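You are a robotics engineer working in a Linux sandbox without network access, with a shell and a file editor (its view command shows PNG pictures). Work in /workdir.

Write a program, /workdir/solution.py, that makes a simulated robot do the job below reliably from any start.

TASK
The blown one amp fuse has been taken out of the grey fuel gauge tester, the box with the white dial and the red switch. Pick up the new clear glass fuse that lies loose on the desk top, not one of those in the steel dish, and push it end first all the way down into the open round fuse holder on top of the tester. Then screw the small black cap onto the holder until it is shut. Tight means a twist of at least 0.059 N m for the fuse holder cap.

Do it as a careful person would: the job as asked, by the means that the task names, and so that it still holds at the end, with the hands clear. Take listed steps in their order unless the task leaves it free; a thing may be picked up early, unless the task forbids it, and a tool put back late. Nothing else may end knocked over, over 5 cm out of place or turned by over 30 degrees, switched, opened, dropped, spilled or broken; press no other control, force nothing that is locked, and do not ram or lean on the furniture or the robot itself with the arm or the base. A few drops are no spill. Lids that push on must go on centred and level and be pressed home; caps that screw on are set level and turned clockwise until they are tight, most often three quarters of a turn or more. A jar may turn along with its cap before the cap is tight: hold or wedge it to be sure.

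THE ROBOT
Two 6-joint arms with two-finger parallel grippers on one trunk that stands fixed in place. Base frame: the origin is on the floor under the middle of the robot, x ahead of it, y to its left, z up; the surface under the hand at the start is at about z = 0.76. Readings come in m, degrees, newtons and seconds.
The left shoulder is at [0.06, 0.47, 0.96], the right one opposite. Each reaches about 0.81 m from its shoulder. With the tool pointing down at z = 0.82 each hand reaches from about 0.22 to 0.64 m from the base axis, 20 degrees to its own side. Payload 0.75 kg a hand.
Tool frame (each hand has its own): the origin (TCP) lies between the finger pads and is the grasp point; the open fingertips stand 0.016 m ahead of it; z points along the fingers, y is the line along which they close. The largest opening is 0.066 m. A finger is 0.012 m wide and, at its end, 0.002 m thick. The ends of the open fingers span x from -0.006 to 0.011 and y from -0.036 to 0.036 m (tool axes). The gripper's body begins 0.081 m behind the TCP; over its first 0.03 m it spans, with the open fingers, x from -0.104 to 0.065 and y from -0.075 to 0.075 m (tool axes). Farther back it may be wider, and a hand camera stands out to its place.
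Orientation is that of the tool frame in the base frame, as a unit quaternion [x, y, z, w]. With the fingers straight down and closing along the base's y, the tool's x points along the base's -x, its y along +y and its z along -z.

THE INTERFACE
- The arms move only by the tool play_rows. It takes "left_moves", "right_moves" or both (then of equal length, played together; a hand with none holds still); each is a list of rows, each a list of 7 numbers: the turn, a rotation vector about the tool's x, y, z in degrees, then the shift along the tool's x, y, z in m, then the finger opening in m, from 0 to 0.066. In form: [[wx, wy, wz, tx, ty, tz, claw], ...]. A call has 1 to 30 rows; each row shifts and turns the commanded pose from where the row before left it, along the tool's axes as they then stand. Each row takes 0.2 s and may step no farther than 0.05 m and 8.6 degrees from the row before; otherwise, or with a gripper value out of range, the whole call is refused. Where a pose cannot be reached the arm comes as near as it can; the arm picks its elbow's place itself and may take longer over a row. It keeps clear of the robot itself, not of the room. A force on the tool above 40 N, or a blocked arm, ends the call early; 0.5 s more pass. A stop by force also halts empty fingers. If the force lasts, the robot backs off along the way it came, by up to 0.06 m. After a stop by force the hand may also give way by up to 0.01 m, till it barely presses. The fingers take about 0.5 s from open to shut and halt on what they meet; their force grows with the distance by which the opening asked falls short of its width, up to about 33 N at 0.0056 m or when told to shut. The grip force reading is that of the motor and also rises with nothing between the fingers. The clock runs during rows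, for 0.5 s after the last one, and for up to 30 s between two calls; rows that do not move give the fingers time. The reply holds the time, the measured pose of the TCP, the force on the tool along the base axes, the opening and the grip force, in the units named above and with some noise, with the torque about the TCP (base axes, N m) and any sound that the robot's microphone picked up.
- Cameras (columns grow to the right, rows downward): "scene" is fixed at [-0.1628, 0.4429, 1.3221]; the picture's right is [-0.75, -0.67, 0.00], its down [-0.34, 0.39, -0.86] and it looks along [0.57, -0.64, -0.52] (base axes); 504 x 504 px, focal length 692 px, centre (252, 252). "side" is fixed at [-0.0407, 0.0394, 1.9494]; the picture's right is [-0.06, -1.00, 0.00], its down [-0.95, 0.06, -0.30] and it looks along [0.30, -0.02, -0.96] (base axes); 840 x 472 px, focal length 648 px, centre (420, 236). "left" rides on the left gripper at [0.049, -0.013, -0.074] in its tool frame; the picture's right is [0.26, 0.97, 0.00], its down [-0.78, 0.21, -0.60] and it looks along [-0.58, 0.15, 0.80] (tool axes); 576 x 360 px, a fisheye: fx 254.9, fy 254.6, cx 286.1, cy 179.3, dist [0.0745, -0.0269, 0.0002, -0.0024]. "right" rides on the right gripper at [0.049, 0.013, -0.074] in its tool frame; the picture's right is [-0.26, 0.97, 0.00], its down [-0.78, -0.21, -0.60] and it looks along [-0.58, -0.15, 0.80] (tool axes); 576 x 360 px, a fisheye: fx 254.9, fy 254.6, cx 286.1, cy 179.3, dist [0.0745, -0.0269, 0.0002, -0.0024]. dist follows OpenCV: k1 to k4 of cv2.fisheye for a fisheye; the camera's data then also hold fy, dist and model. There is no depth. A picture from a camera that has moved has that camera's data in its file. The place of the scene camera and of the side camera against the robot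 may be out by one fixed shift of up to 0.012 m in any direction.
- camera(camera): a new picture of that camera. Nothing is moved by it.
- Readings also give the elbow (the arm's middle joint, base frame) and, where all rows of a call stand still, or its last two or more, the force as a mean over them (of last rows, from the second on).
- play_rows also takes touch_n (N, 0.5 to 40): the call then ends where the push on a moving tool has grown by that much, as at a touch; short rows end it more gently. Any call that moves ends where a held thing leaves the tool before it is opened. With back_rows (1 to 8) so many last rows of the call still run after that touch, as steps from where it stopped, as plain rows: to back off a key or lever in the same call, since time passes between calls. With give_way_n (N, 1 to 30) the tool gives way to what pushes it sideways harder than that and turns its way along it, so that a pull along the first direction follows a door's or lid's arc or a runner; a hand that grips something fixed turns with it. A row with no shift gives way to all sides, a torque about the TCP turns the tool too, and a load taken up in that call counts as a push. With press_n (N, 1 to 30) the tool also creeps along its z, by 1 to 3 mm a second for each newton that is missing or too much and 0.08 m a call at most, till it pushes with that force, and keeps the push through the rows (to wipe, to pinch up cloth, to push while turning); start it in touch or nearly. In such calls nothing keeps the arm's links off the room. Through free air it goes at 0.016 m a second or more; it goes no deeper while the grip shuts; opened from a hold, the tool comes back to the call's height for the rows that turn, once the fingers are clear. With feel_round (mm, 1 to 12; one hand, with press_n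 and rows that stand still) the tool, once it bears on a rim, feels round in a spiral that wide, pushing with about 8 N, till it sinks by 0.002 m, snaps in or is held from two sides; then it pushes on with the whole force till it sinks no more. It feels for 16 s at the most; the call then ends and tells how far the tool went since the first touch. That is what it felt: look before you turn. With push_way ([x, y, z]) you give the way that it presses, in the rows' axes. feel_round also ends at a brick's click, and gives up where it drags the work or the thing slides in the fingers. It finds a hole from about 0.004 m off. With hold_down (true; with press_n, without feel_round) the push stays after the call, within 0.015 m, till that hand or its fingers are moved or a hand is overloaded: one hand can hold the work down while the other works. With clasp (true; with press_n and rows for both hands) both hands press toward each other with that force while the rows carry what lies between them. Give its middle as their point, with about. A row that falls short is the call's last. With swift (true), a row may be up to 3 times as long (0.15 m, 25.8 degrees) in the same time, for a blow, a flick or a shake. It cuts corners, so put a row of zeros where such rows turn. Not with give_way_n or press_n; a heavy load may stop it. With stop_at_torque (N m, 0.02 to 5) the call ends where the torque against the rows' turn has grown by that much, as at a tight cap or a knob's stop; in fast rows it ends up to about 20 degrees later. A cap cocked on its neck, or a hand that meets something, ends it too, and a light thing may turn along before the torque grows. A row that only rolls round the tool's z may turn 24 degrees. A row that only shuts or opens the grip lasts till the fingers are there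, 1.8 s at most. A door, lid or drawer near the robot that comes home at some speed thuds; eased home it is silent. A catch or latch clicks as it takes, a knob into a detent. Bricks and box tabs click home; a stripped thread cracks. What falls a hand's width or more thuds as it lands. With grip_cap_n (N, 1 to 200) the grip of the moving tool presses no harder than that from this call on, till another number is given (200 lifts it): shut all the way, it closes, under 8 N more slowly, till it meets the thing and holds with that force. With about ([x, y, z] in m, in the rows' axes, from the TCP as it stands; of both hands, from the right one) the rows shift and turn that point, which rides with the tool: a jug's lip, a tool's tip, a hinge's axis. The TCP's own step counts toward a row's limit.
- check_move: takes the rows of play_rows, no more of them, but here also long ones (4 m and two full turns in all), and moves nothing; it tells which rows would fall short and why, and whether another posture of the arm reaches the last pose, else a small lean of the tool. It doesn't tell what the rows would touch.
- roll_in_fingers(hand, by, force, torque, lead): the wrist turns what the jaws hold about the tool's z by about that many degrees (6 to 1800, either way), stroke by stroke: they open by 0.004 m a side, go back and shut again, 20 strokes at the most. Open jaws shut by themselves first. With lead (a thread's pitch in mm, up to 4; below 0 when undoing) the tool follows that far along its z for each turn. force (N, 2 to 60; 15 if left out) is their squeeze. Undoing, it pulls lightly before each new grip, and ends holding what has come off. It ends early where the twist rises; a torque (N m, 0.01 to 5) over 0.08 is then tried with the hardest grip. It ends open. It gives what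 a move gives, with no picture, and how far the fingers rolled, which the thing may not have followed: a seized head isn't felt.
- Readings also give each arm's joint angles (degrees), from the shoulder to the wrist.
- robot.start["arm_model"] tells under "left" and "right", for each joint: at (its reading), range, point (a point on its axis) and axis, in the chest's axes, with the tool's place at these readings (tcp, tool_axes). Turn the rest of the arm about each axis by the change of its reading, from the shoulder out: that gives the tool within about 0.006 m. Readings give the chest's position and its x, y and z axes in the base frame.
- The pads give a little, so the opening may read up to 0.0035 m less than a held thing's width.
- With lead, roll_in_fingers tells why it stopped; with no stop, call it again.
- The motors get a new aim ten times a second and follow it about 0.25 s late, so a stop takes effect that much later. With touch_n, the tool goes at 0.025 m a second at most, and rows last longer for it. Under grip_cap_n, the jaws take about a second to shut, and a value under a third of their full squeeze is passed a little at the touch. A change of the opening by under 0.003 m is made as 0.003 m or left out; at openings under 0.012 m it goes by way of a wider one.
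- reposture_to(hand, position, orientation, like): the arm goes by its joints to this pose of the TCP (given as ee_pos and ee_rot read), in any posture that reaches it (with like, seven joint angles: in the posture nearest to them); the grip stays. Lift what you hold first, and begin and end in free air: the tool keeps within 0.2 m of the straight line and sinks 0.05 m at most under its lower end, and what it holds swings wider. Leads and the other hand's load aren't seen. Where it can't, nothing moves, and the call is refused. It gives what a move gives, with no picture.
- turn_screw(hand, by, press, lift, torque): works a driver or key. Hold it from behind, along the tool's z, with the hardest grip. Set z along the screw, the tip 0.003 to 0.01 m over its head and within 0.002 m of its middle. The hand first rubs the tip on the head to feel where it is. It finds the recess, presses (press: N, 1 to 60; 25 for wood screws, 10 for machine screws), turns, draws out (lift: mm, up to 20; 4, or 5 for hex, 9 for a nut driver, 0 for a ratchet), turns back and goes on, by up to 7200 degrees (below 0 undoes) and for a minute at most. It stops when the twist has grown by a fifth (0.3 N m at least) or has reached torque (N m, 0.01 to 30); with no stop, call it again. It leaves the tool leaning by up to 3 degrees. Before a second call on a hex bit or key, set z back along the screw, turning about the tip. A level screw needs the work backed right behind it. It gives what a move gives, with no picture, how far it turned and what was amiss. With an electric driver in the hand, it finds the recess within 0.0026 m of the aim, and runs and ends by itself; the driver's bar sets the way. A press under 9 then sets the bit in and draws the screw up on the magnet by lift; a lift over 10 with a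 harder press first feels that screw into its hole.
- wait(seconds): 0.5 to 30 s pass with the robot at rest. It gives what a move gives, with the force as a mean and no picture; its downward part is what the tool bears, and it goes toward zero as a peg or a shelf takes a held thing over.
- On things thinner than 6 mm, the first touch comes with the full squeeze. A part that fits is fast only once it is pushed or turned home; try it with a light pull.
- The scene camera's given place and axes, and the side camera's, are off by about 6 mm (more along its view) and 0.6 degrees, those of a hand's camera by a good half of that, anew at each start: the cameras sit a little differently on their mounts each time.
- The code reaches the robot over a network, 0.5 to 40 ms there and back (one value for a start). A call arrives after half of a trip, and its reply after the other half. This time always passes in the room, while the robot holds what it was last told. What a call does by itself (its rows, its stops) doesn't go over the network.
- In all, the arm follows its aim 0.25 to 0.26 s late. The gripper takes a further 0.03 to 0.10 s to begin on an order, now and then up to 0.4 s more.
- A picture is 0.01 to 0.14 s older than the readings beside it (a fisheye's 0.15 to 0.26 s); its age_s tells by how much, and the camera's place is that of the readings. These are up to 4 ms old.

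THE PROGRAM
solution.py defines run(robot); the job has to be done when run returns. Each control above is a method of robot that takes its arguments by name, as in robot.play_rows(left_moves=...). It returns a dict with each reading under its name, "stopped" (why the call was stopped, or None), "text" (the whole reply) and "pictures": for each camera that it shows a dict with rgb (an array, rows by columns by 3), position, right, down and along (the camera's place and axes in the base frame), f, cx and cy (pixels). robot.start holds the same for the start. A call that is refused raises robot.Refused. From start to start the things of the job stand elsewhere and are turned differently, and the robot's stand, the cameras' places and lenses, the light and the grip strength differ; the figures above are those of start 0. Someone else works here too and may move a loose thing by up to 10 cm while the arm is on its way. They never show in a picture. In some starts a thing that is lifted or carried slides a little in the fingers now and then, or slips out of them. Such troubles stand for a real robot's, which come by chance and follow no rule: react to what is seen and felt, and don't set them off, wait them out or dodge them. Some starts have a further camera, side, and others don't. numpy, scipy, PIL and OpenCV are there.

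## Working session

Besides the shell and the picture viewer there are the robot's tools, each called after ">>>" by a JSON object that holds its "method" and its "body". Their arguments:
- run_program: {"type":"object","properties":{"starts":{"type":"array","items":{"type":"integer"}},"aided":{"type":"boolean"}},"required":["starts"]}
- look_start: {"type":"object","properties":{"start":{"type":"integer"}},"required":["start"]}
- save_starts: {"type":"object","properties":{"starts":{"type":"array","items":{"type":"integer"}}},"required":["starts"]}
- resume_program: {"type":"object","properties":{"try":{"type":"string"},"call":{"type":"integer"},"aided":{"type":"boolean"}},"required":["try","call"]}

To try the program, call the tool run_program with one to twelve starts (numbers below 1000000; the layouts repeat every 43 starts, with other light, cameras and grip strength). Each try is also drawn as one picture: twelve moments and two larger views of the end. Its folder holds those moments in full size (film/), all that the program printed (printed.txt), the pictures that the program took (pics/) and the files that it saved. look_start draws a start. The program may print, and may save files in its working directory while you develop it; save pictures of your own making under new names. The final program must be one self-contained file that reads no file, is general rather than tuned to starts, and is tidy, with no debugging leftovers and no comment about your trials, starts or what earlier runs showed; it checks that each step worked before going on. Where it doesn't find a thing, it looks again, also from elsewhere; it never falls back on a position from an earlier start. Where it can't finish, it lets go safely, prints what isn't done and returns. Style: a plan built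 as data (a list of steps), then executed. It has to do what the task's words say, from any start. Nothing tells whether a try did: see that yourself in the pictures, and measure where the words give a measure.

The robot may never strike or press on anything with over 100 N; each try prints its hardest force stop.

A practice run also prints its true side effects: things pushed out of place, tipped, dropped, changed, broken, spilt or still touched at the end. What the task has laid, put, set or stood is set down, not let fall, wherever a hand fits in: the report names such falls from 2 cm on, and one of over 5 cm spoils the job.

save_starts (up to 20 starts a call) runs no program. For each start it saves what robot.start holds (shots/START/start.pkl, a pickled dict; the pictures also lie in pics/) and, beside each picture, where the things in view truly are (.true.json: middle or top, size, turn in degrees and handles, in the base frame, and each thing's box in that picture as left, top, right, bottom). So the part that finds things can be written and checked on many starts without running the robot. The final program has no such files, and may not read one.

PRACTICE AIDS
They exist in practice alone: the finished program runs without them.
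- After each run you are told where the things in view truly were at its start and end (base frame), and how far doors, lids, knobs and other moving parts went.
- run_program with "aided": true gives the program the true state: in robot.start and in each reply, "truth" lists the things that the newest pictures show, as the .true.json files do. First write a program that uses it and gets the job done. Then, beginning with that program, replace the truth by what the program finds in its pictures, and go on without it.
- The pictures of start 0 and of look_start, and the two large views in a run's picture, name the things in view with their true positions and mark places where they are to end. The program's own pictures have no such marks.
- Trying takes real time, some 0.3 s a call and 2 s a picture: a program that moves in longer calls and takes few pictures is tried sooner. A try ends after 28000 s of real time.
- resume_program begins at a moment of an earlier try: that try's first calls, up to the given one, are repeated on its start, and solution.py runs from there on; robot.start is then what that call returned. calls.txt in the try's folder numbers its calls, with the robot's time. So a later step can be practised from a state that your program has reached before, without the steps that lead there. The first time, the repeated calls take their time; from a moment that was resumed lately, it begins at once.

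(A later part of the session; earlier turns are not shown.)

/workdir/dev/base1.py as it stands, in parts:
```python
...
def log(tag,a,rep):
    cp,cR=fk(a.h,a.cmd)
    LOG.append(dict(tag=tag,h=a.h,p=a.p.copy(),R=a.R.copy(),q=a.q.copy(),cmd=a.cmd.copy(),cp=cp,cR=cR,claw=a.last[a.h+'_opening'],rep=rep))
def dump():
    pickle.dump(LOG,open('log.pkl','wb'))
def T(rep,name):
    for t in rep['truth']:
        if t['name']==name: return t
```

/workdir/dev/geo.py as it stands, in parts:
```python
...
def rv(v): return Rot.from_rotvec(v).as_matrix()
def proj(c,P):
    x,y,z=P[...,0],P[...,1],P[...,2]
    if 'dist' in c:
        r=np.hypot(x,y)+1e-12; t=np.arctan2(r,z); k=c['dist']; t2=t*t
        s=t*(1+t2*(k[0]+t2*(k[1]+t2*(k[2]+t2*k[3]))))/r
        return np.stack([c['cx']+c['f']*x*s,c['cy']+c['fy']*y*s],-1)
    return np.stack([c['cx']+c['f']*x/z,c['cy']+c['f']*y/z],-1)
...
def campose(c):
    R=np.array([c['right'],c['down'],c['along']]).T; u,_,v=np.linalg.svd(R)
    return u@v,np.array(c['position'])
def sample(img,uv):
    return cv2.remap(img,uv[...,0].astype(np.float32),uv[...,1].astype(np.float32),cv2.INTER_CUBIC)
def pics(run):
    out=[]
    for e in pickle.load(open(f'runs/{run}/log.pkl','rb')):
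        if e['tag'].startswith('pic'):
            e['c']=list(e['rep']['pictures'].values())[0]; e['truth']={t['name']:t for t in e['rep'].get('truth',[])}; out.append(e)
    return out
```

>>> {"method": "run_program", "body": {"starts": [2,7,11], "aided": true}}

```text
start 2: the program ran to its end; ended at 214 s after 189 calls; force stops 0; side effects: none; picture: runs/006_start2/film.png
truly, at the start (base frame, m): one amp fuse middle [0.37, -0.11, 0.763], turned -90.0 degrees; tester fuse holder top [0.321, 0.052, 0.794], turned 180.0 degrees; fuel gauge tester middle [0.373, 0.024, 0.795], turned 180.0 degrees; tester switch middle [0.362, 0.052, 0.814], turned to -10.0 degrees (shut -10.0, open 10.0); fuel gauge needle middle [0.421, 0.034, 0.812], turned to -0.0 degrees (shut 0.0, open 100.0); tester battery middle [0.418, -0.019, 0.796], turned 180.0 degrees; fuse holder cap middle [0.44, -0.13, 0.77], turned -90.0 degrees; test probe middle [0.514, 0.212, 0.768], turned 108.0 degrees; test probe middle [0.539, 0.203, 0.768], turned 104.0 degrees; smoked five amp fuse middle [0.61, -0.138, 0.767], turned -90.0 degrees; five amp fuse middle [0.61, -0.114, 0.767], turned -85.0 degrees; fuse dish middle [0.61, -0.115, 0.77], turned -90.0 degrees; fifteen amp fuse middle [0.614, -0.126, 0.767], turned -95.0 degrees; black lead plug middle [0.61, 0.252, 0.797], turned -70.0 degrees; red lead plug middle [0.628, 0.22, 0.797], turned -70.0 degrees; smoked one amp fuse middle [0.635, -0.12, 0.767], turned 0.0 degrees
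truly, at the end (base frame, m): one amp fuse middle [0.37, -0.11, 0.763], turned -90.0 degrees; tester fuse holder top [0.321, 0.052, 0.794], turned 180.0 degrees; fuel gauge tester middle [0.373, 0.024, 0.795], turned 180.0 degrees; tester switch middle [0.362, 0.052, 0.814], turned to -10.0 degrees (shut -10.0, open 10.0); fuse holder cap middle [0.44, -0.13, 0.77], turned -90.0 degrees; test probe middle [0.514, 0.212, 0.768], turned 108.0 degrees
truly, parts that move: tester switch turns from -10 (shut) to 10 (open) degrees: -10 at the start, -10 to -10 on the way, -10 at the end; fuel gauge needle turns from 0 (shut) to 100 (open) degrees: -0 at the start, -0 to -0 on the way, -0 at the end; multimeter dial turns from 0 (shut) to 135 (open) degrees: 0 at the start, 0 to 0 on the way, 0 at the end
0.064  1.53   0.   ] lag [-0.147  0.663 -0.88   0.372  0.292 -0.204]
   e [ 0.003 -0.166  0.318  0.099 -0.636  0.033] moved [-0.069 -0.019  0.8    0.049 -1.043 -0.066] lag [-0.078 -1.447 -0.082  0.323  0.207 -0.137]
   e [ 0.072 -0.147 -0.482  0.05   0.407  0.099] moved [-0.036  0.    -0.5    0.027  0.569 -0.016] lag [ 0.258 -1.594 -0.382  0.295  0.044 -0.122]
   e [ 0.108 -0.147  0.018  0.023 -0.163  0.115] moved [ 0.154  0.    -0.174  0.2   -0.027 -0.133] lag [ 0.212 -1.741 -0.208  0.095 -0.336  0.011]
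 settle [[-2.2, -1.2, -1.7], [0.0, -1.1, -0.4], [0.2, -1.3, -4.1], [0.3, -1.4, -1.5], [-1.1, 0.4, -0.2]]
right 10 err [-1.154  0.12   2.124] [-1.154  0.12   2.124] lag [-0.251  0.126  0.133  0.412 -0.302  0.018]
right 11 err [-0.571 -0.453  1.407] [-0.471 -0.553  1.207] lag [-0.108  0.135 -0.044  0.344 -0.082  0.077]
right 12 err [-0.684 -0.528 -1.878] [-0.384 -0.428 -1.678] lag [-0.121 -0.108 -0.05   0.312  0.015 -0.625]
right 13 err [3.169 0.342 0.13 ] [ 3.069  0.342 -0.17 ] lag [ 0.203 -0.537  0.91   0.157 -0.216 -0.082]
   e [ 0.203 -0.537  0.91   0.157 -0.216 -0.082] moved [ 0.107 -0.1    1.1    0.    -0.2    0.224] lag [ 0.299 -1.737  0.72   0.357 -0.232 -0.306]
   e [ 0.096 -0.437 -0.19   0.157 -0.016 -0.306] moved [ 0.074  0.    -0.8    0.31   0.1   -0.182] lag [ 0.32  -2.174  0.21   0.205 -0.332 -0.43 ]
   e [ 0.022 -0.437  0.61  -0.152 -0.116 -0.124] moved [ 0.008 -0.2    0.3   -0.51  -0.024 -0.2  ] lag [ 0.313 -2.41   0.71   0.157 -0.424 -0.23 ]
   e [ 0.014 -0.237  0.31   0.357 -0.092  0.076] moved [ 0.049 -0.3    0.5    0.461 -0.176 -0.2  ] lag [ 0.264 -2.347  0.52   0.096 -0.248 -0.03 ]
 settle [[3.1, 0.3, -0.2], [0.8, -2.1, -5.4], [0.2, 1.0, -1.0], [1.5, -0.6, -0.6], [-0.9, -0.4, -0.1]]
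   e [ 0.067 -0.823  1.515 -0.104 -0.735  0.378] moved [ 0.102 -1.     1.8   -0.159 -1.     0.582] lag [ 0.23  -2.17   0.236  0.256  0.016  0.096]
   e [-0.034  0.177 -0.285  0.056  0.265 -0.204] moved [ 0.094  0.     0.1   -0.     0.     0.094] lag [ 0.136  0.777 -0.785  0.256  0.465  0.002]
   e [-0.128  0.177 -0.385  0.056  0.265 -0.298] moved [-0.229  0.     0.     0.104  0.     0.11 ] lag [-0.049  0.955 -1.169  0.152  0.729 -0.108]
   e [ 0.101  0.177 -0.385 -0.048  0.265 -0.408] moved [ 0.133  0.6   -0.7   -0.137  0.624 -0.205] lag [ 0.118  0.532 -0.854  0.289  0.37  -0.503]
 settle [[1.0, 1.2, 0.0], [-0.3, -0.3, 0.6], [-1.1, 0.2, 0.4], [0.6, -0.7, 0.1], [-0.4, -0.8, -2.0]]
grip 0.03 0.03 0.1
grip 0.012 0.012 0.1
grip 0.0 0.0 19.1
grip 0.066 0.0656 0.1

start 7: the program ran to its end; ended at 118 s after 97 calls; force stops 0; side effects: none; picture: runs/006_start7/film.png
truly, at the start (base frame, m): one amp fuse middle [0.42, -0.11, 0.763], turned -90.0 degrees; tester fuse holder top [0.436, 0.054, 0.794], turned 46.0 degrees; fuel gauge tester middle [0.379, 0.036, 0.795], turned 46.0 degrees; fuse holder cap middle [0.49, -0.13, 0.77], turned -90.0 degrees; fuel gauge needle middle [0.354, -0.006, 0.812], turned to -0.0 degrees (shut 0.0, open 100.0); tester battery middle [0.318, 0.034, 0.796], turned 46.0 degrees; tester switch middle [0.408, 0.024, 0.814], turned to -10.0 degrees (shut -10.0, open 10.0); smoked five amp fuse middle [0.66, -0.138, 0.767], turned -90.0 degrees; fifteen amp fuse middle [0.664, -0.126, 0.767], turned -95.0 degrees; five amp fuse middle [0.66, -0.114, 0.767], turned -85.0 degrees; fuse dish middle [0.66, -0.115, 0.77], turned -90.0 degrees; smoked one amp fuse middle [0.685, -0.12, 0.767], turned 0.0 degrees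; soldering iron middle [0.771, -0.28, 0.8], turned 0.0 degrees; test probe middle [0.564, 0.212, 0.768], turned 108.0 degrees; monitor power key middle [0.79, -0.087, 0.842], slid to -0.0 (shut 0.0, open 0.001); test probe middle [0.589, 0.203, 0.768], turned 104.0 degrees
truly, at the end (base frame, m): one amp fuse middle [0.42, -0.11, 0.763], turned -90.0 degrees; tester fuse holder top [0.436, 0.054, 0.794], turned 46.0 degrees; fuel gauge tester middle [0.379, 0.036, 0.795], turned 46.0 degrees; tester battery middle [0.318, 0.034, 0.796], turned 46.0 degrees
truly, parts that move: fuel gauge needle turns from 0 (shut) to 100 (open) degrees: -0 at the start, -0 to -0 on the way, -0 at the end; tester switch turns from -10 (shut) to 10 (open) degrees: -10 at the start, -10 to -10 on the way, -10 at the end; monitor power key slides from 0 (shut) to 1 (open) mm: -0 at the start, -0 to -0 on the way, -0 at the end; multimeter dial turns from 0 (shut) to 135 (open) degrees: 0 at the start, 0 to 0 on the way, 0 at the end
7  -0.2    0.725  0.1  ] lag [-0.085  0.264  0.18  -0.157 -0.287  0.305]
   e [ 0.121 -0.336  0.58   0.043 -0.487 -0.023] moved [ 0.147  0.1    0.    -0.215 -0.3    0.15 ] lag [ 0.125 -1.736  0.98   0.057 -0.473  0.155]
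   e [-0.025 -0.436  0.58   0.257 -0.187 -0.173] moved [ 0.106 -0.078  0.533  0.506  0.015  0.05 ] lag [ 0.019 -2.094  1.027 -0.049 -0.675  0.105]
   e [-0.131 -0.358  0.047 -0.249 -0.201 -0.223] moved [-0.101 -0.122  0.267 -0.391 -0.571 -0.063] lag [-0.18  -2.33   0.76  -0.057 -0.305  0.169]
 settle [[-0.4, 2.7, -2.7], [-1.1, -0.6, -0.7], [-0.1, -0.9, -1.0], [0.9, 2.2, -3.2], [-0.2, 0.1, -2.6]]
left 10 err [1.486 0.872 1.693] [1.486 0.772 1.593] lag [-0.134 -0.202  0.741 -0.086 -0.382  0.415]
left 11 err [  0.743   1.14  -17.251] [  0.743   1.34  -16.751] lag [-0.088 -2.195  0.657  0.038 -0.441  0.368]
left 12 err [ -2.534   3.591 -19.369] [ -2.234   2.591 -18.469] lag [ 0.166 -1.807 -0.127 -0.375 -0.245  0.364]
left 13 err [1.021 0.521 1.763] [0.721 0.321 2.063] lag [-0.076 -0.022  0.463 -0.003 -0.274  0.106]
   e [-0.076 -0.022  0.463 -0.003 -0.274  0.106] moved [-0.142  0.067 -0.015 -0.015  0.015 -0.235] lag [-0.085 -0.089  0.94   0.012 -0.563  0.341]
   e [ 0.065 -0.089  0.477  0.012 -0.289  0.341] moved [ 0.076  0.046  0.3    0.022 -0.4    0.437] lag [ 0.139 -1.436  1.118 -0.011 -0.451  0.245]
   e [-0.011 -0.136  0.177 -0.011  0.111 -0.096] moved [-0.02  -0.114  0.415  0.01   0.492 -0.002] lag [ 0.159 -1.458  0.88  -0.021 -0.18   0.246]
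   e [ 0.009 -0.022 -0.237 -0.021 -0.38  -0.094] moved [ 0.038  0.    -0.8   -0.072 -0.206  0.   ] lag [ 0.121 -1.458  0.163  0.051 -0.374  0.246]
 settle [[0.7, 0.3, 2.1], [-0.3, -0.8, 1.8], [0.5, -0.6, 0.1], [-1.2, 2.3, -1.6], [0.6, -0.8, 2.5]]
   e [-0.173 -0.092  0.645  0.047 -0.137 -0.234] moved [-0.154  0.     0.045  0.008  0.001  0.074] lag [-0.169 -1.549  1.001  0.044 -0.512  0.172]
   e [-0.019 -0.092  0.601  0.039 -0.138 -0.308] moved [-0.     0.     0.555  0.028 -0.301 -0.635] lag [-0.169 -1.641  1.046  0.016 -0.349  0.028]
   e [-0.019 -0.092  0.045  0.012  0.163  0.328] moved [-0.034 -0.1    0.     0.037  0.3    0.361] lag [-0.135 -1.632  1.046 -0.021  0.063  0.266]
   e [ 0.015  0.008  0.045 -0.025 -0.137 -0.034] moved [-0.017  0.145 -0.115  0.     0.515  0.149] lag [-0.118 -1.778  1.161 -0.021 -0.852  0.117]
 settle [[1.9, -0.2, 2.2], [0.9, -1.4, 2.2], [0.3, -0.3, -0.1], [-0.4, 0.9, -0.4], [-1.1, 1.7, 0.1]]
grip 0.03 0.03 0.0
grip 0.012 0.0119 0.1
grip 0.0 0.0 25.6
grip 0.066 0.066 0.1

start 11: the program ran to its end; ended at 215 s after 188 calls; force stops 0; side effects: none; picture: runs/006_start11/film.png
truly, at the start (base frame, m): one amp fuse middle [0.37, -0.11, 0.763], turned -90.0 degrees; tester fuse holder top [0.342, 0.052, 0.794], turned 92.0 degrees; fuel gauge tester middle [0.315, 0.0, 0.795], turned 92.0 degrees; tester switch middle [0.343, 0.012, 0.814], turned to -10.0 degrees (shut -10.0, open 10.0); fuel gauge needle middle [0.327, -0.048, 0.812], turned to -0.0 degrees (shut 0.0, open 100.0); tester battery middle [0.273, -0.047, 0.796], turned 92.0 degrees; fuse holder cap middle [0.44, -0.13, 0.77], turned -90.0 degrees; test probe middle [0.514, 0.212, 0.768], turned 108.0 degrees; test probe middle [0.539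, 0.203, 0.768], turned 104.0 degrees; smoked five amp fuse middle [0.61, -0.138, 0.767], turned -90.0 degrees; red lead plug middle [0.628, 0.22, 0.797], turned -70.0 degrees; fifteen amp fuse middle [0.614, -0.126, 0.767], turned -95.0 degrees; five amp fuse middle [0.61, -0.114, 0.767], turned -85.0 degrees; black lead plug middle [0.61, 0.252, 0.797], turned -70.0 degrees; fuse dish middle [0.61, -0.115, 0.77], turned -90.0 degrees; smoked one amp fuse middle [0.635, -0.12, 0.767], turned 0.0 degrees
truly, at the end (base frame, m): one amp fuse middle [0.37, -0.11, 0.763], turned -90.0 degrees; tester fuse holder top [0.342, 0.052, 0.794], turned 92.0 degrees; fuel gauge tester middle [0.315, 0.0, 0.795], turned 92.0 degrees; fuel gauge needle middle [0.327, -0.048, 0.812], turned to -0.0 degrees (shut 0.0, open 100.0); tester battery middle [0.273, -0.047, 0.796], turned 92.0 degrees; fuse holder cap middle [0.44, -0.13, 0.77], turned -90.0 degrees; test probe middle [0.514, 0.212, 0.768], turned 108.0 degrees; tester switch middle [0.343, 0.012, 0.814], turned to -10.0 degrees (shut -10.0, open 10.0)
truly, parts that move: tester switch turns from -10 (shut) to 10 (open) degrees: -10 at the start, -10 to -10 on the way, -10 at the end; fuel gauge needle turns from 0 (shut) to 100 (open) degrees: -0 at the start, -0 to -0 on the way, -0 at the end; monitor power key slides from 0 (shut) to 1 (open) mm: -0 at the start, -0 to -0 on the way, -0 at the end; multimeter dial turns from 0 (shut) to 135 (open) degrees: 0 at the start, 0 to 0 on the way, 0 at the end
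5    0.047] lag [-0.206 -2.248  1.331  0.715 -0.555 -0.304]
   e [ 0.068 -0.521  0.9   -0.043 -0.355 -0.247] moved [-0.017 -0.1    0.882  0.139 -0.315  0.   ] lag [ 0.235 -2.668  1.35   0.575 -0.595 -0.304]
   e [ 0.085 -0.421  0.018 -0.182 -0.04  -0.247] moved [ 0.233 -0.3    0.6   -0.839 -0.293  0.   ] lag [ 0.086 -2.789  0.75   0.457 -0.302 -0.304]
   e [-0.149 -0.121 -0.582  0.657  0.253 -0.247] moved [-0.03  -0.593 -1.21   0.406  0.308 -0.028] lag [-0.268 -2.317  0.229  0.708  0.145 -0.276]
 settle [[1.8, 1.8, 3.6], [1.2, 0.8, -0.3], [-0.3, -1.1, -4.6], [0.3, -1.8, -3.5], [0.8, 2.2, 8.0]]
right 10 err [1.314 1.587 1.006] [1.014 1.387 1.406] lag [-0.151 -1.272  2.903  0.335 -1.265 -0.723]
right 11 err [ -0.703  -0.903 -20.449] [ -0.803  -0.803 -20.149] lag [-0.124 -2.528  0.931  0.429 -0.105 -0.5  ]
right 12 err [ 2.506 -2.262 -5.769] [ 3.006 -1.562 -4.569] lag [ 0.226 -1.004  1.004  0.318 -0.558 -0.055]
right 13 err [  1.417  -2.383 -20.412] [  1.317  -2.483 -20.412] lag [ 0.065 -2.406  0.535  0.51  -0.173 -0.644]
   e [ 0.065 -2.406  0.535  0.51  -0.173 -0.644] moved [ 0.151 -2.06   0.128  0.509  0.264 -0.845] lag [ 0.063 -2.752  0.941  0.512 -0.637 -0.443]
   e [-0.087 -0.346  0.406  0.002 -0.437  0.201] moved [ 0.    -0.434  0.172  0.026 -0.244 -0.051] lag [-0.237 -2.664  1.175  0.486 -0.829 -0.393]
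   e [-0.087  0.088  0.235 -0.024 -0.193  0.252] moved [-0.045  0.494  0.8   -0.126 -0.858  0.   ] lag [-0.279  0.194  0.61   0.612 -0.164 -0.393]
   e [-0.042 -0.406 -0.565  0.102  0.666  0.252] moved [-0.145  0.    -0.7    0.     0.848  0.107] lag [-0.176 -1.706 -0.265  0.612  0.018 -0.5  ]
 settle [[1.3, -2.5, -20.4], [-0.9, 0.4, -1.5], [-0.6, 0.8, 2.0], [-1.0, -1.1, -6.3], [1.0, -1.1, -2.6]]
   e [-0.115 -0.55   0.009  0.2    0.026 -0.168] moved [-0.009 -0.085 -0.6   -0.004  0.322  0.107] lag [-0.282 -2.171  0.335  0.816 -0.304 -0.607]
   e [-0.106 -0.465  0.609  0.204 -0.296 -0.275] moved [-0.019 -0.015  0.     0.008  0.013 -0.1  ] lag [-0.37  -2.621  1.009  1.013 -0.613 -0.507]
   e [-0.087 -0.45   0.609  0.196 -0.309 -0.175] moved [-0.341 -0.5    0.6    0.696 -0.28  -0.388] lag [-0.116 -2.572  1.018  0.513 -0.642 -0.119]
   e [ 0.253  0.05   0.009 -0.5   -0.029  0.213] moved [ 0.239  0.1    1.    -1.3   -0.795  0.374] lag [ 0.165  0.55   0.018  0.6    0.152 -0.493]
 settle [[-0.8, -0.1, -4.6], [0.2, 1.4, -1.2], [0.3, 1.2, -0.9], [0.7, -0.7, 0.6], [0.8, -2.7, -4.8]]
grip 0.03 0.0299 0.0
grip 0.012 0.0121 0.0
grip 0.0 0.0 26.2
grip 0.066 0.066 0.0
```

```bash
cd /workdir; cat > dev/ba.py <<'E'
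from geo import *
from scipy.optimize import least_squares
RES=0.00025
def grid(cx,cy,z,w,h,res=RES):
    nx,ny=int(round(w/res/2)),int(round(h/res/2))
    X,Y=np.meshgrid(cx+np.arange(-nx,nx+1)*res,cy+np.arange(-ny,ny+1)*res)
    return np.stack([X,Y,0*X+z],-1)
def rect(e,G,img=None):
    R,p=e['pose']; return sample(e['g'] if img is None else img,proj(e['c'],(G-p)@R))
def load():
    E=pics('005_start0')[:14]
    for r in ['006_start2','006_start7','006_start11']:
        x=[e for e in pics(r) if 'tester' in e['tag']]
        for e in x: e['run']=r
        E+=x
    out=[]
    for e in E:
        e.setdefault('run','005_start0')
        if 'tester fuse holder' not in e['truth']: continue
        c=e['c']; R,p=campose(c); h=e['truth']['tester fuse holder']; Rt=rv([0,0,np.radians(h['yaw'])]); t=np.array(h['top'][:2]+[0.81])
        e['read']=(Rt.T@R,Rt.T@(p-t)); e['pose']=e['read']; e['T']=(Rt,t)
        e['g']=c['rgb'][...,1].astype(np.float32); out.append(e)
    return out
def peak(m):
    y,x=np.unravel_index(np.argmax(m),m.shape)
    if not(0<y<m.shape[0]-1 and 0<x<m.shape[1]-1): return None
    g=np.array([m[y,x+1]-m[y,x-1],m[y+1,x]-m[y-1,x]])/2
    hxy=(m[y+1,x+1]+m[y-1,x-1]-m[y+1,x-1]-m[y-1,x+1])/4
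    H=-np.array([[m[y,x+1]+m[y,x-1]-2*m[y,x],hxy],[hxy,m[y+1,x]+m[y-1,x]-2*m[y,x]]])
    if np.linalg.det(H)<=0: return None
    d=np.clip(np.linalg.solve(H,g),-1,1)
    return np.array([x-(m.shape[1]-1)/2,y-(m.shape[0]-1)/2])+d,m[y,x],H
def hp(a,s): return a-cv2.GaussianBlur(a,(0,0),s)
def step(pose,x): return (rv(x[:3])@pose[0],rv(x[:3])@pose[1]+x[3:])
if __name__=='__main__':
    E=load(); print(len(E))
    ref=E[0]; ref['pose']=(ref['pose'][0],ref['pose'][1]+[0.0044,0.0095,0])
    G=grid(-0.052,0.018,0,0.15,0.085,0.0005); T0=hp(np.log(rect(ref,G)+20),5)
    mask=np.ones(T0.shape,np.float32); mask[(G[...,1]>0.035)&((G[...,0]<-0.05)|(G[...,0]>-0.025))]=0
    T0*=mask
    G2=grid(-0.052,0.018,0,0.21,0.145,0.0005)
    for e in E[1:]:
        best=(-1,)
        for a in np.radians([-4,-2,0,2,4]):
          for dz in [-0.008,-0.004,0,0.004,0.008]:
            e['pose']=step(e['read'],np.r_[0,0,a,0,0,dz])
            r=peak(cv2.matchTemplate(hp(np.log(np.maximum(rect(e,G2),0)+20),5),T0,cv2.TM_CCORR_NORMED))
            if r and r[1]>best[0]: best=(r[1],step(e['pose'],np.r_[0,0,0,-r[0]*0.0005,0]))
        e['pose']=best[1]; e['s']=best[0]
    o=[rect(e,grid(-0.052,0.018,0,0.17,0.11,0.0008),e['c']['rgb'])[::-1,:,::-1] for e in E]
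    while len(o)%9: o.append(0*o[0])
    cv2.imwrite('view/a.png',np.vstack([np.hstack(o[r:r+9]) for r in range(0,len(o),9)]))
    pickle.dump(E,open('dev/E.pkl','wb'))
E
time python3 dev/ba.py
```

```text
124
real	0m25.179s
user	0m20.900s
sys	0m6.214s
```

View /workdir/view/a.png

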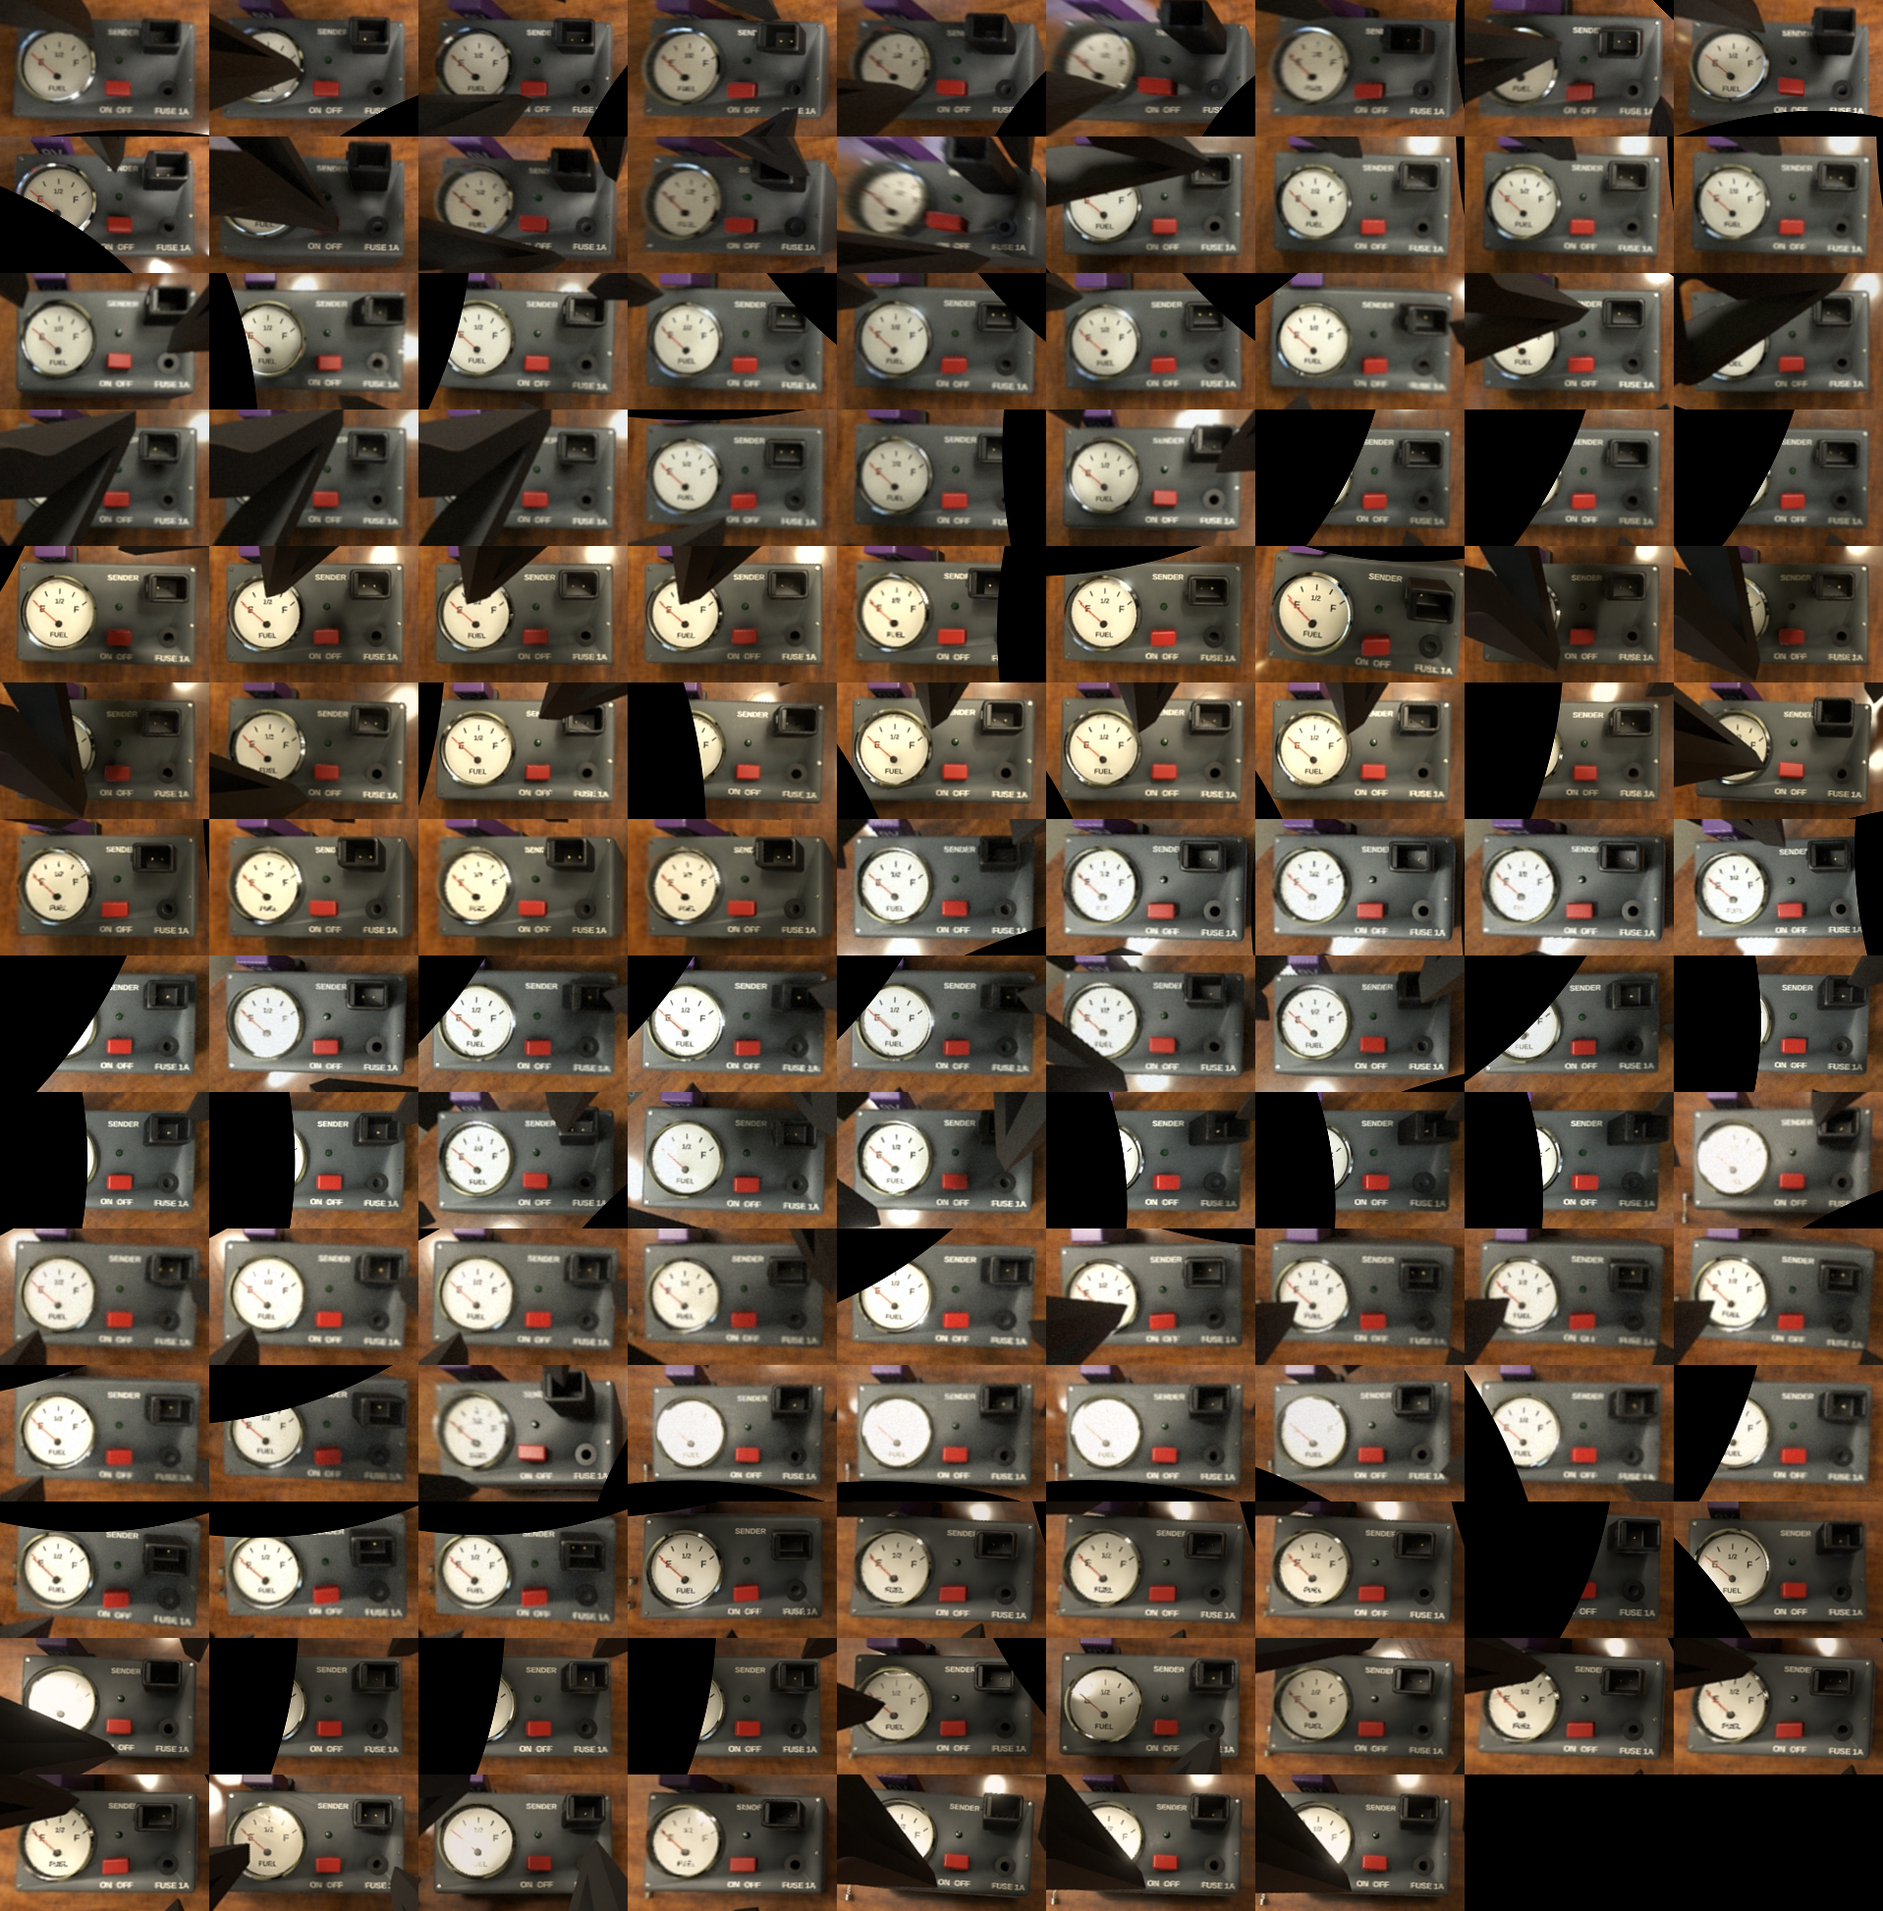

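```bash
cd /workdir; cat > dev/ba2.py <<'E'
from ba import *
from scipy.sparse import lil_matrix
E=pickle.load(open('dev/E.pkl','rb'))
PA=dict(FU=(-6,-16.5,0,12,9),SE=(3.5,-16.5,0,12,9),A1=(13,-16.5,0,11,9),ON=(-51,-15.5,0,13,9),OFF=(-35.5,-15.5,0,16,9),SEN=(-43,47.5,0,15,9),DER=(-32,47.5,0,12,9),
  led=(-40,25,1.5,9,9),ring=(0,0,1,24,24),FUEL=(-90,2,0.5,18,8),hub=(-90,12,2,10,10),half=(-88,29.5,0.5,11,8),F=(-75,22.5,0.5,9,9),E=(-104,23,0.5,10,10),top=(-88,37.5,0.5,6,7),sw=(-41,2,7,26,18),scr1=(19,53,0,5,5),scr2=(18,9,0,5,5))
N=list(PA); P=np.array([PA[n][:3] for n in N])/1e3; S=np.array([PA[n][3:] for n in N])/1e3
def chan(e,n):
    f=e['c']['rgb'].astype(np.float32)
    return (f[...,0]-f[...,1])/(f[...,0]+f[...,1]+20) if n=='sw' else e['g']
def norm(a): a=a-a.mean(); return a/(a.std()+1e-6)
TP=[norm(np.median([norm(rect(e,grid(*P[j],*S[j]),chan(e,n))) for e in ([E[0]] if n!='ring' else [E[0],E[3],E[10],E[11]])],0)) for j,n in enumerate(N)]
for it in range(6):
    m=[0.008,0.005,0.003,0.002,0.002,0.002][it]; obs=[]
    for i,e in enumerate(E):
        for j,n in enumerate(N):
            w=rect(e,grid(*P[j],*(np.round(S[j]/RES/2)*2*RES+m)),chan(e,n))
            if w.std()<1e-3: continue
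            r=peak(cv2.matchTemplate(w,TP[j].astype(np.float32),cv2.TM_CCOEFF_NORMED))
            if r and r[1]>(0.6 if it<2 else 0.75):
                R,p=e['pose']; obs.append((i,j,*proj(e['c'],(P[j]+np.r_[r[0]*RES,0]-p)@R),r[1]))
    obs=np.array(obs); I=obs[:,0].astype(int); J=obs[:,1].astype(int); c=E[0]['c']
    wt=np.array([0.3 if N[j] in('sw','led','ring','scr1','scr2') else 1 for j in J])
    R0=np.array([e['pose'][0] for e in E]); p0=np.array([e['pose'][1] for e in E]); Rr=np.array([e['read'][0] for e in E]); pr=np.array([e['read'][1] for e in E]); n=len(E)
    flat=[N.index(k) for k in ('FU','SE','A1','ON','OFF','SEN','DER')]; ir,ih=N.index('ring'),N.index('hub')
    def un(x):
        a=x[:6*n].reshape(n,6); D=Rot.from_rotvec(a[:,:3]).as_matrix(); return D@R0,np.einsum('nij,nj->ni',D,p0)+a[:,3:],P+x[6*n:].reshape(-1,3)*(it>0)
    def f(x):
        R,p,Q=un(x); r=(proj(c,np.einsum('nji,nj->ni',R[I],Q[J]-p[I]))-obs[:,2:4])*wt[:,None]/0.2
        r=r/(1+(r**2).sum(1,keepdims=True)/4)**0.25
        return np.r_[r.ravel(),np.c_[Rot.from_matrix(R@Rr.transpose(0,2,1)).as_rotvec()/0.07,(p-pr)/0.02].ravel(),(Q-P).ravel()/0.005,Q[flat,2]/1e-5,(Q[ir,:2]-P[ir,:2])/1e-5,(Q[ih,:2]-P[ih,:2])/1e-5]
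    x=np.zeros(6*n+P.size); M=lil_matrix((len(f(x)),len(x)))
    for k in range(len(obs)): M[2*k:2*k+2,6*I[k]:6*I[k]+6]=1; M[2*k:2*k+2,6*n+3*J[k]:6*n+3*J[k]+3]=1
    o=2*len(obs)
    for i in range(n): M[o+6*i:o+6*i+6,6*i:6*i+6]=1
    M[o+6*n:,6*n:]=1
    from scipy.optimize._numdiff import approx_derivative,group_columns
    M=M.tocsr(); gr=group_columns(M)
    for k in range(10):
        Jm=approx_derivative(f,x,method='2-point',abs_step=1e-7,sparsity=(M,gr)); H=(Jm.T@Jm).toarray(); x=x-np.linalg.solve(H+1e-3*np.eye(len(x)),Jm.T@f(x))
    R,p,P=un(x)
    res=np.linalg.norm(proj(c,np.einsum('nji,nj->ni',R[I],P[J]-p[I]))-obs[:,2:4],axis=1)
    for e,a,b in zip(E,R,p): e['pose']=(a,b)
    print(it,len(obs),np.median(res))
    for i,e in enumerate(E): e['n']=((I==i)&(res<0.6)).sum()
    for j,nm in enumerate(N):
        k=[i for i in I[(J==j)&(res<1.0)]]; k=sorted(k,key=lambda i:np.linalg.norm(E[i]['pose'][1]-P[j])**2/E[i]['pose'][1][2])[:max(5,len(k)//2)]
        if it>0: TP[j]=norm(np.mean([norm(rect(E[i],grid(*P[j],*S[j]),chan(E[i],nm))) for i in k],0))
for j,nm in enumerate(N): print(nm,np.round(P[j]*1e3,2),(J==j).sum(),np.round(np.median(res[J==j]),2))
pickle.dump((E,N,P,S,TP),open('dev/E2.pkl','wb'))
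G=grid(-0.052,0.018,0,0.16,0.095,0.0001); acc=0;ws=0
for e in E:
    if e['n']<7: continue
    R,p=e['pose']; im=rect(e,G,e['c']['rgb']).astype(np.float32); d=np.linalg.norm(G-p,axis=-1); w=((p[2]/d**2)**6*(im.sum(-1)>25))[...,None]; acc=acc+im*w; ws=ws+w
im=(acc/ws); pickle.dump((G,im),open('dev/mean.pkl','wb'))
im=np.ascontiguousarray((255*(im/255)**0.75).astype(np.uint8)[::-1,:,::-1])
for x in range(-130,30,10):
    for y in range(-20,70,10): cv2.circle(im,(int((x+52)*10+800),int(475-(y-18)*10)),2,(0,255,0) if x*y else (0,0,255),-1)
cv2.imwrite('view/a.png',im)
E
time python3 dev/ba2.py
```

```text
0 1706 0.34778809738498406
1 1710 0.1479532499085091
2 1637 0.11446480381728338
3 1611 0.11087905518831091
4 1610 0.1102759971725577
5 1610 0.1101463130455253
FU [ -6.34 -18.71   0.  ] 118 0.07
SE [  3.28 -18.92  -0.  ] 113 0.07
A1 [ 13.01 -19.21   0.  ] 111 0.11
ON [-51.45 -16.5    0.  ] 117 0.11
OFF [-35.96 -16.94  -0.  ] 122 0.11
SEN [-42.4  47.8  -0. ] 102 0.07
DER [-31.21  47.44   0.  ] 96 0.07
led [-39.6   24.35   0.53] 85 0.27
ring [ 0.    0.   -2.31] 22 0.77
FUEL [-90.11   2.01   0.21] 80 0.08
hub [-90.  12.   2.] 90 0.17
half [-87.95  30.07   0.13] 82 0.09
F [-75.02  22.6    0.14] 90 0.07
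E [-104.1    23.34    0.53] 76 0.15
top [-87.97  38.21   0.08] 80 0.13
sw [-41.94   1.06   4.27] 110 0.22
scr1 [21.02 53.66  0.24] 65 0.39
scr2 [18.49  7.19 -0.94] 51 0.33
real	0m28.587s
user	0m27.831s
sys	0m2.407s
```

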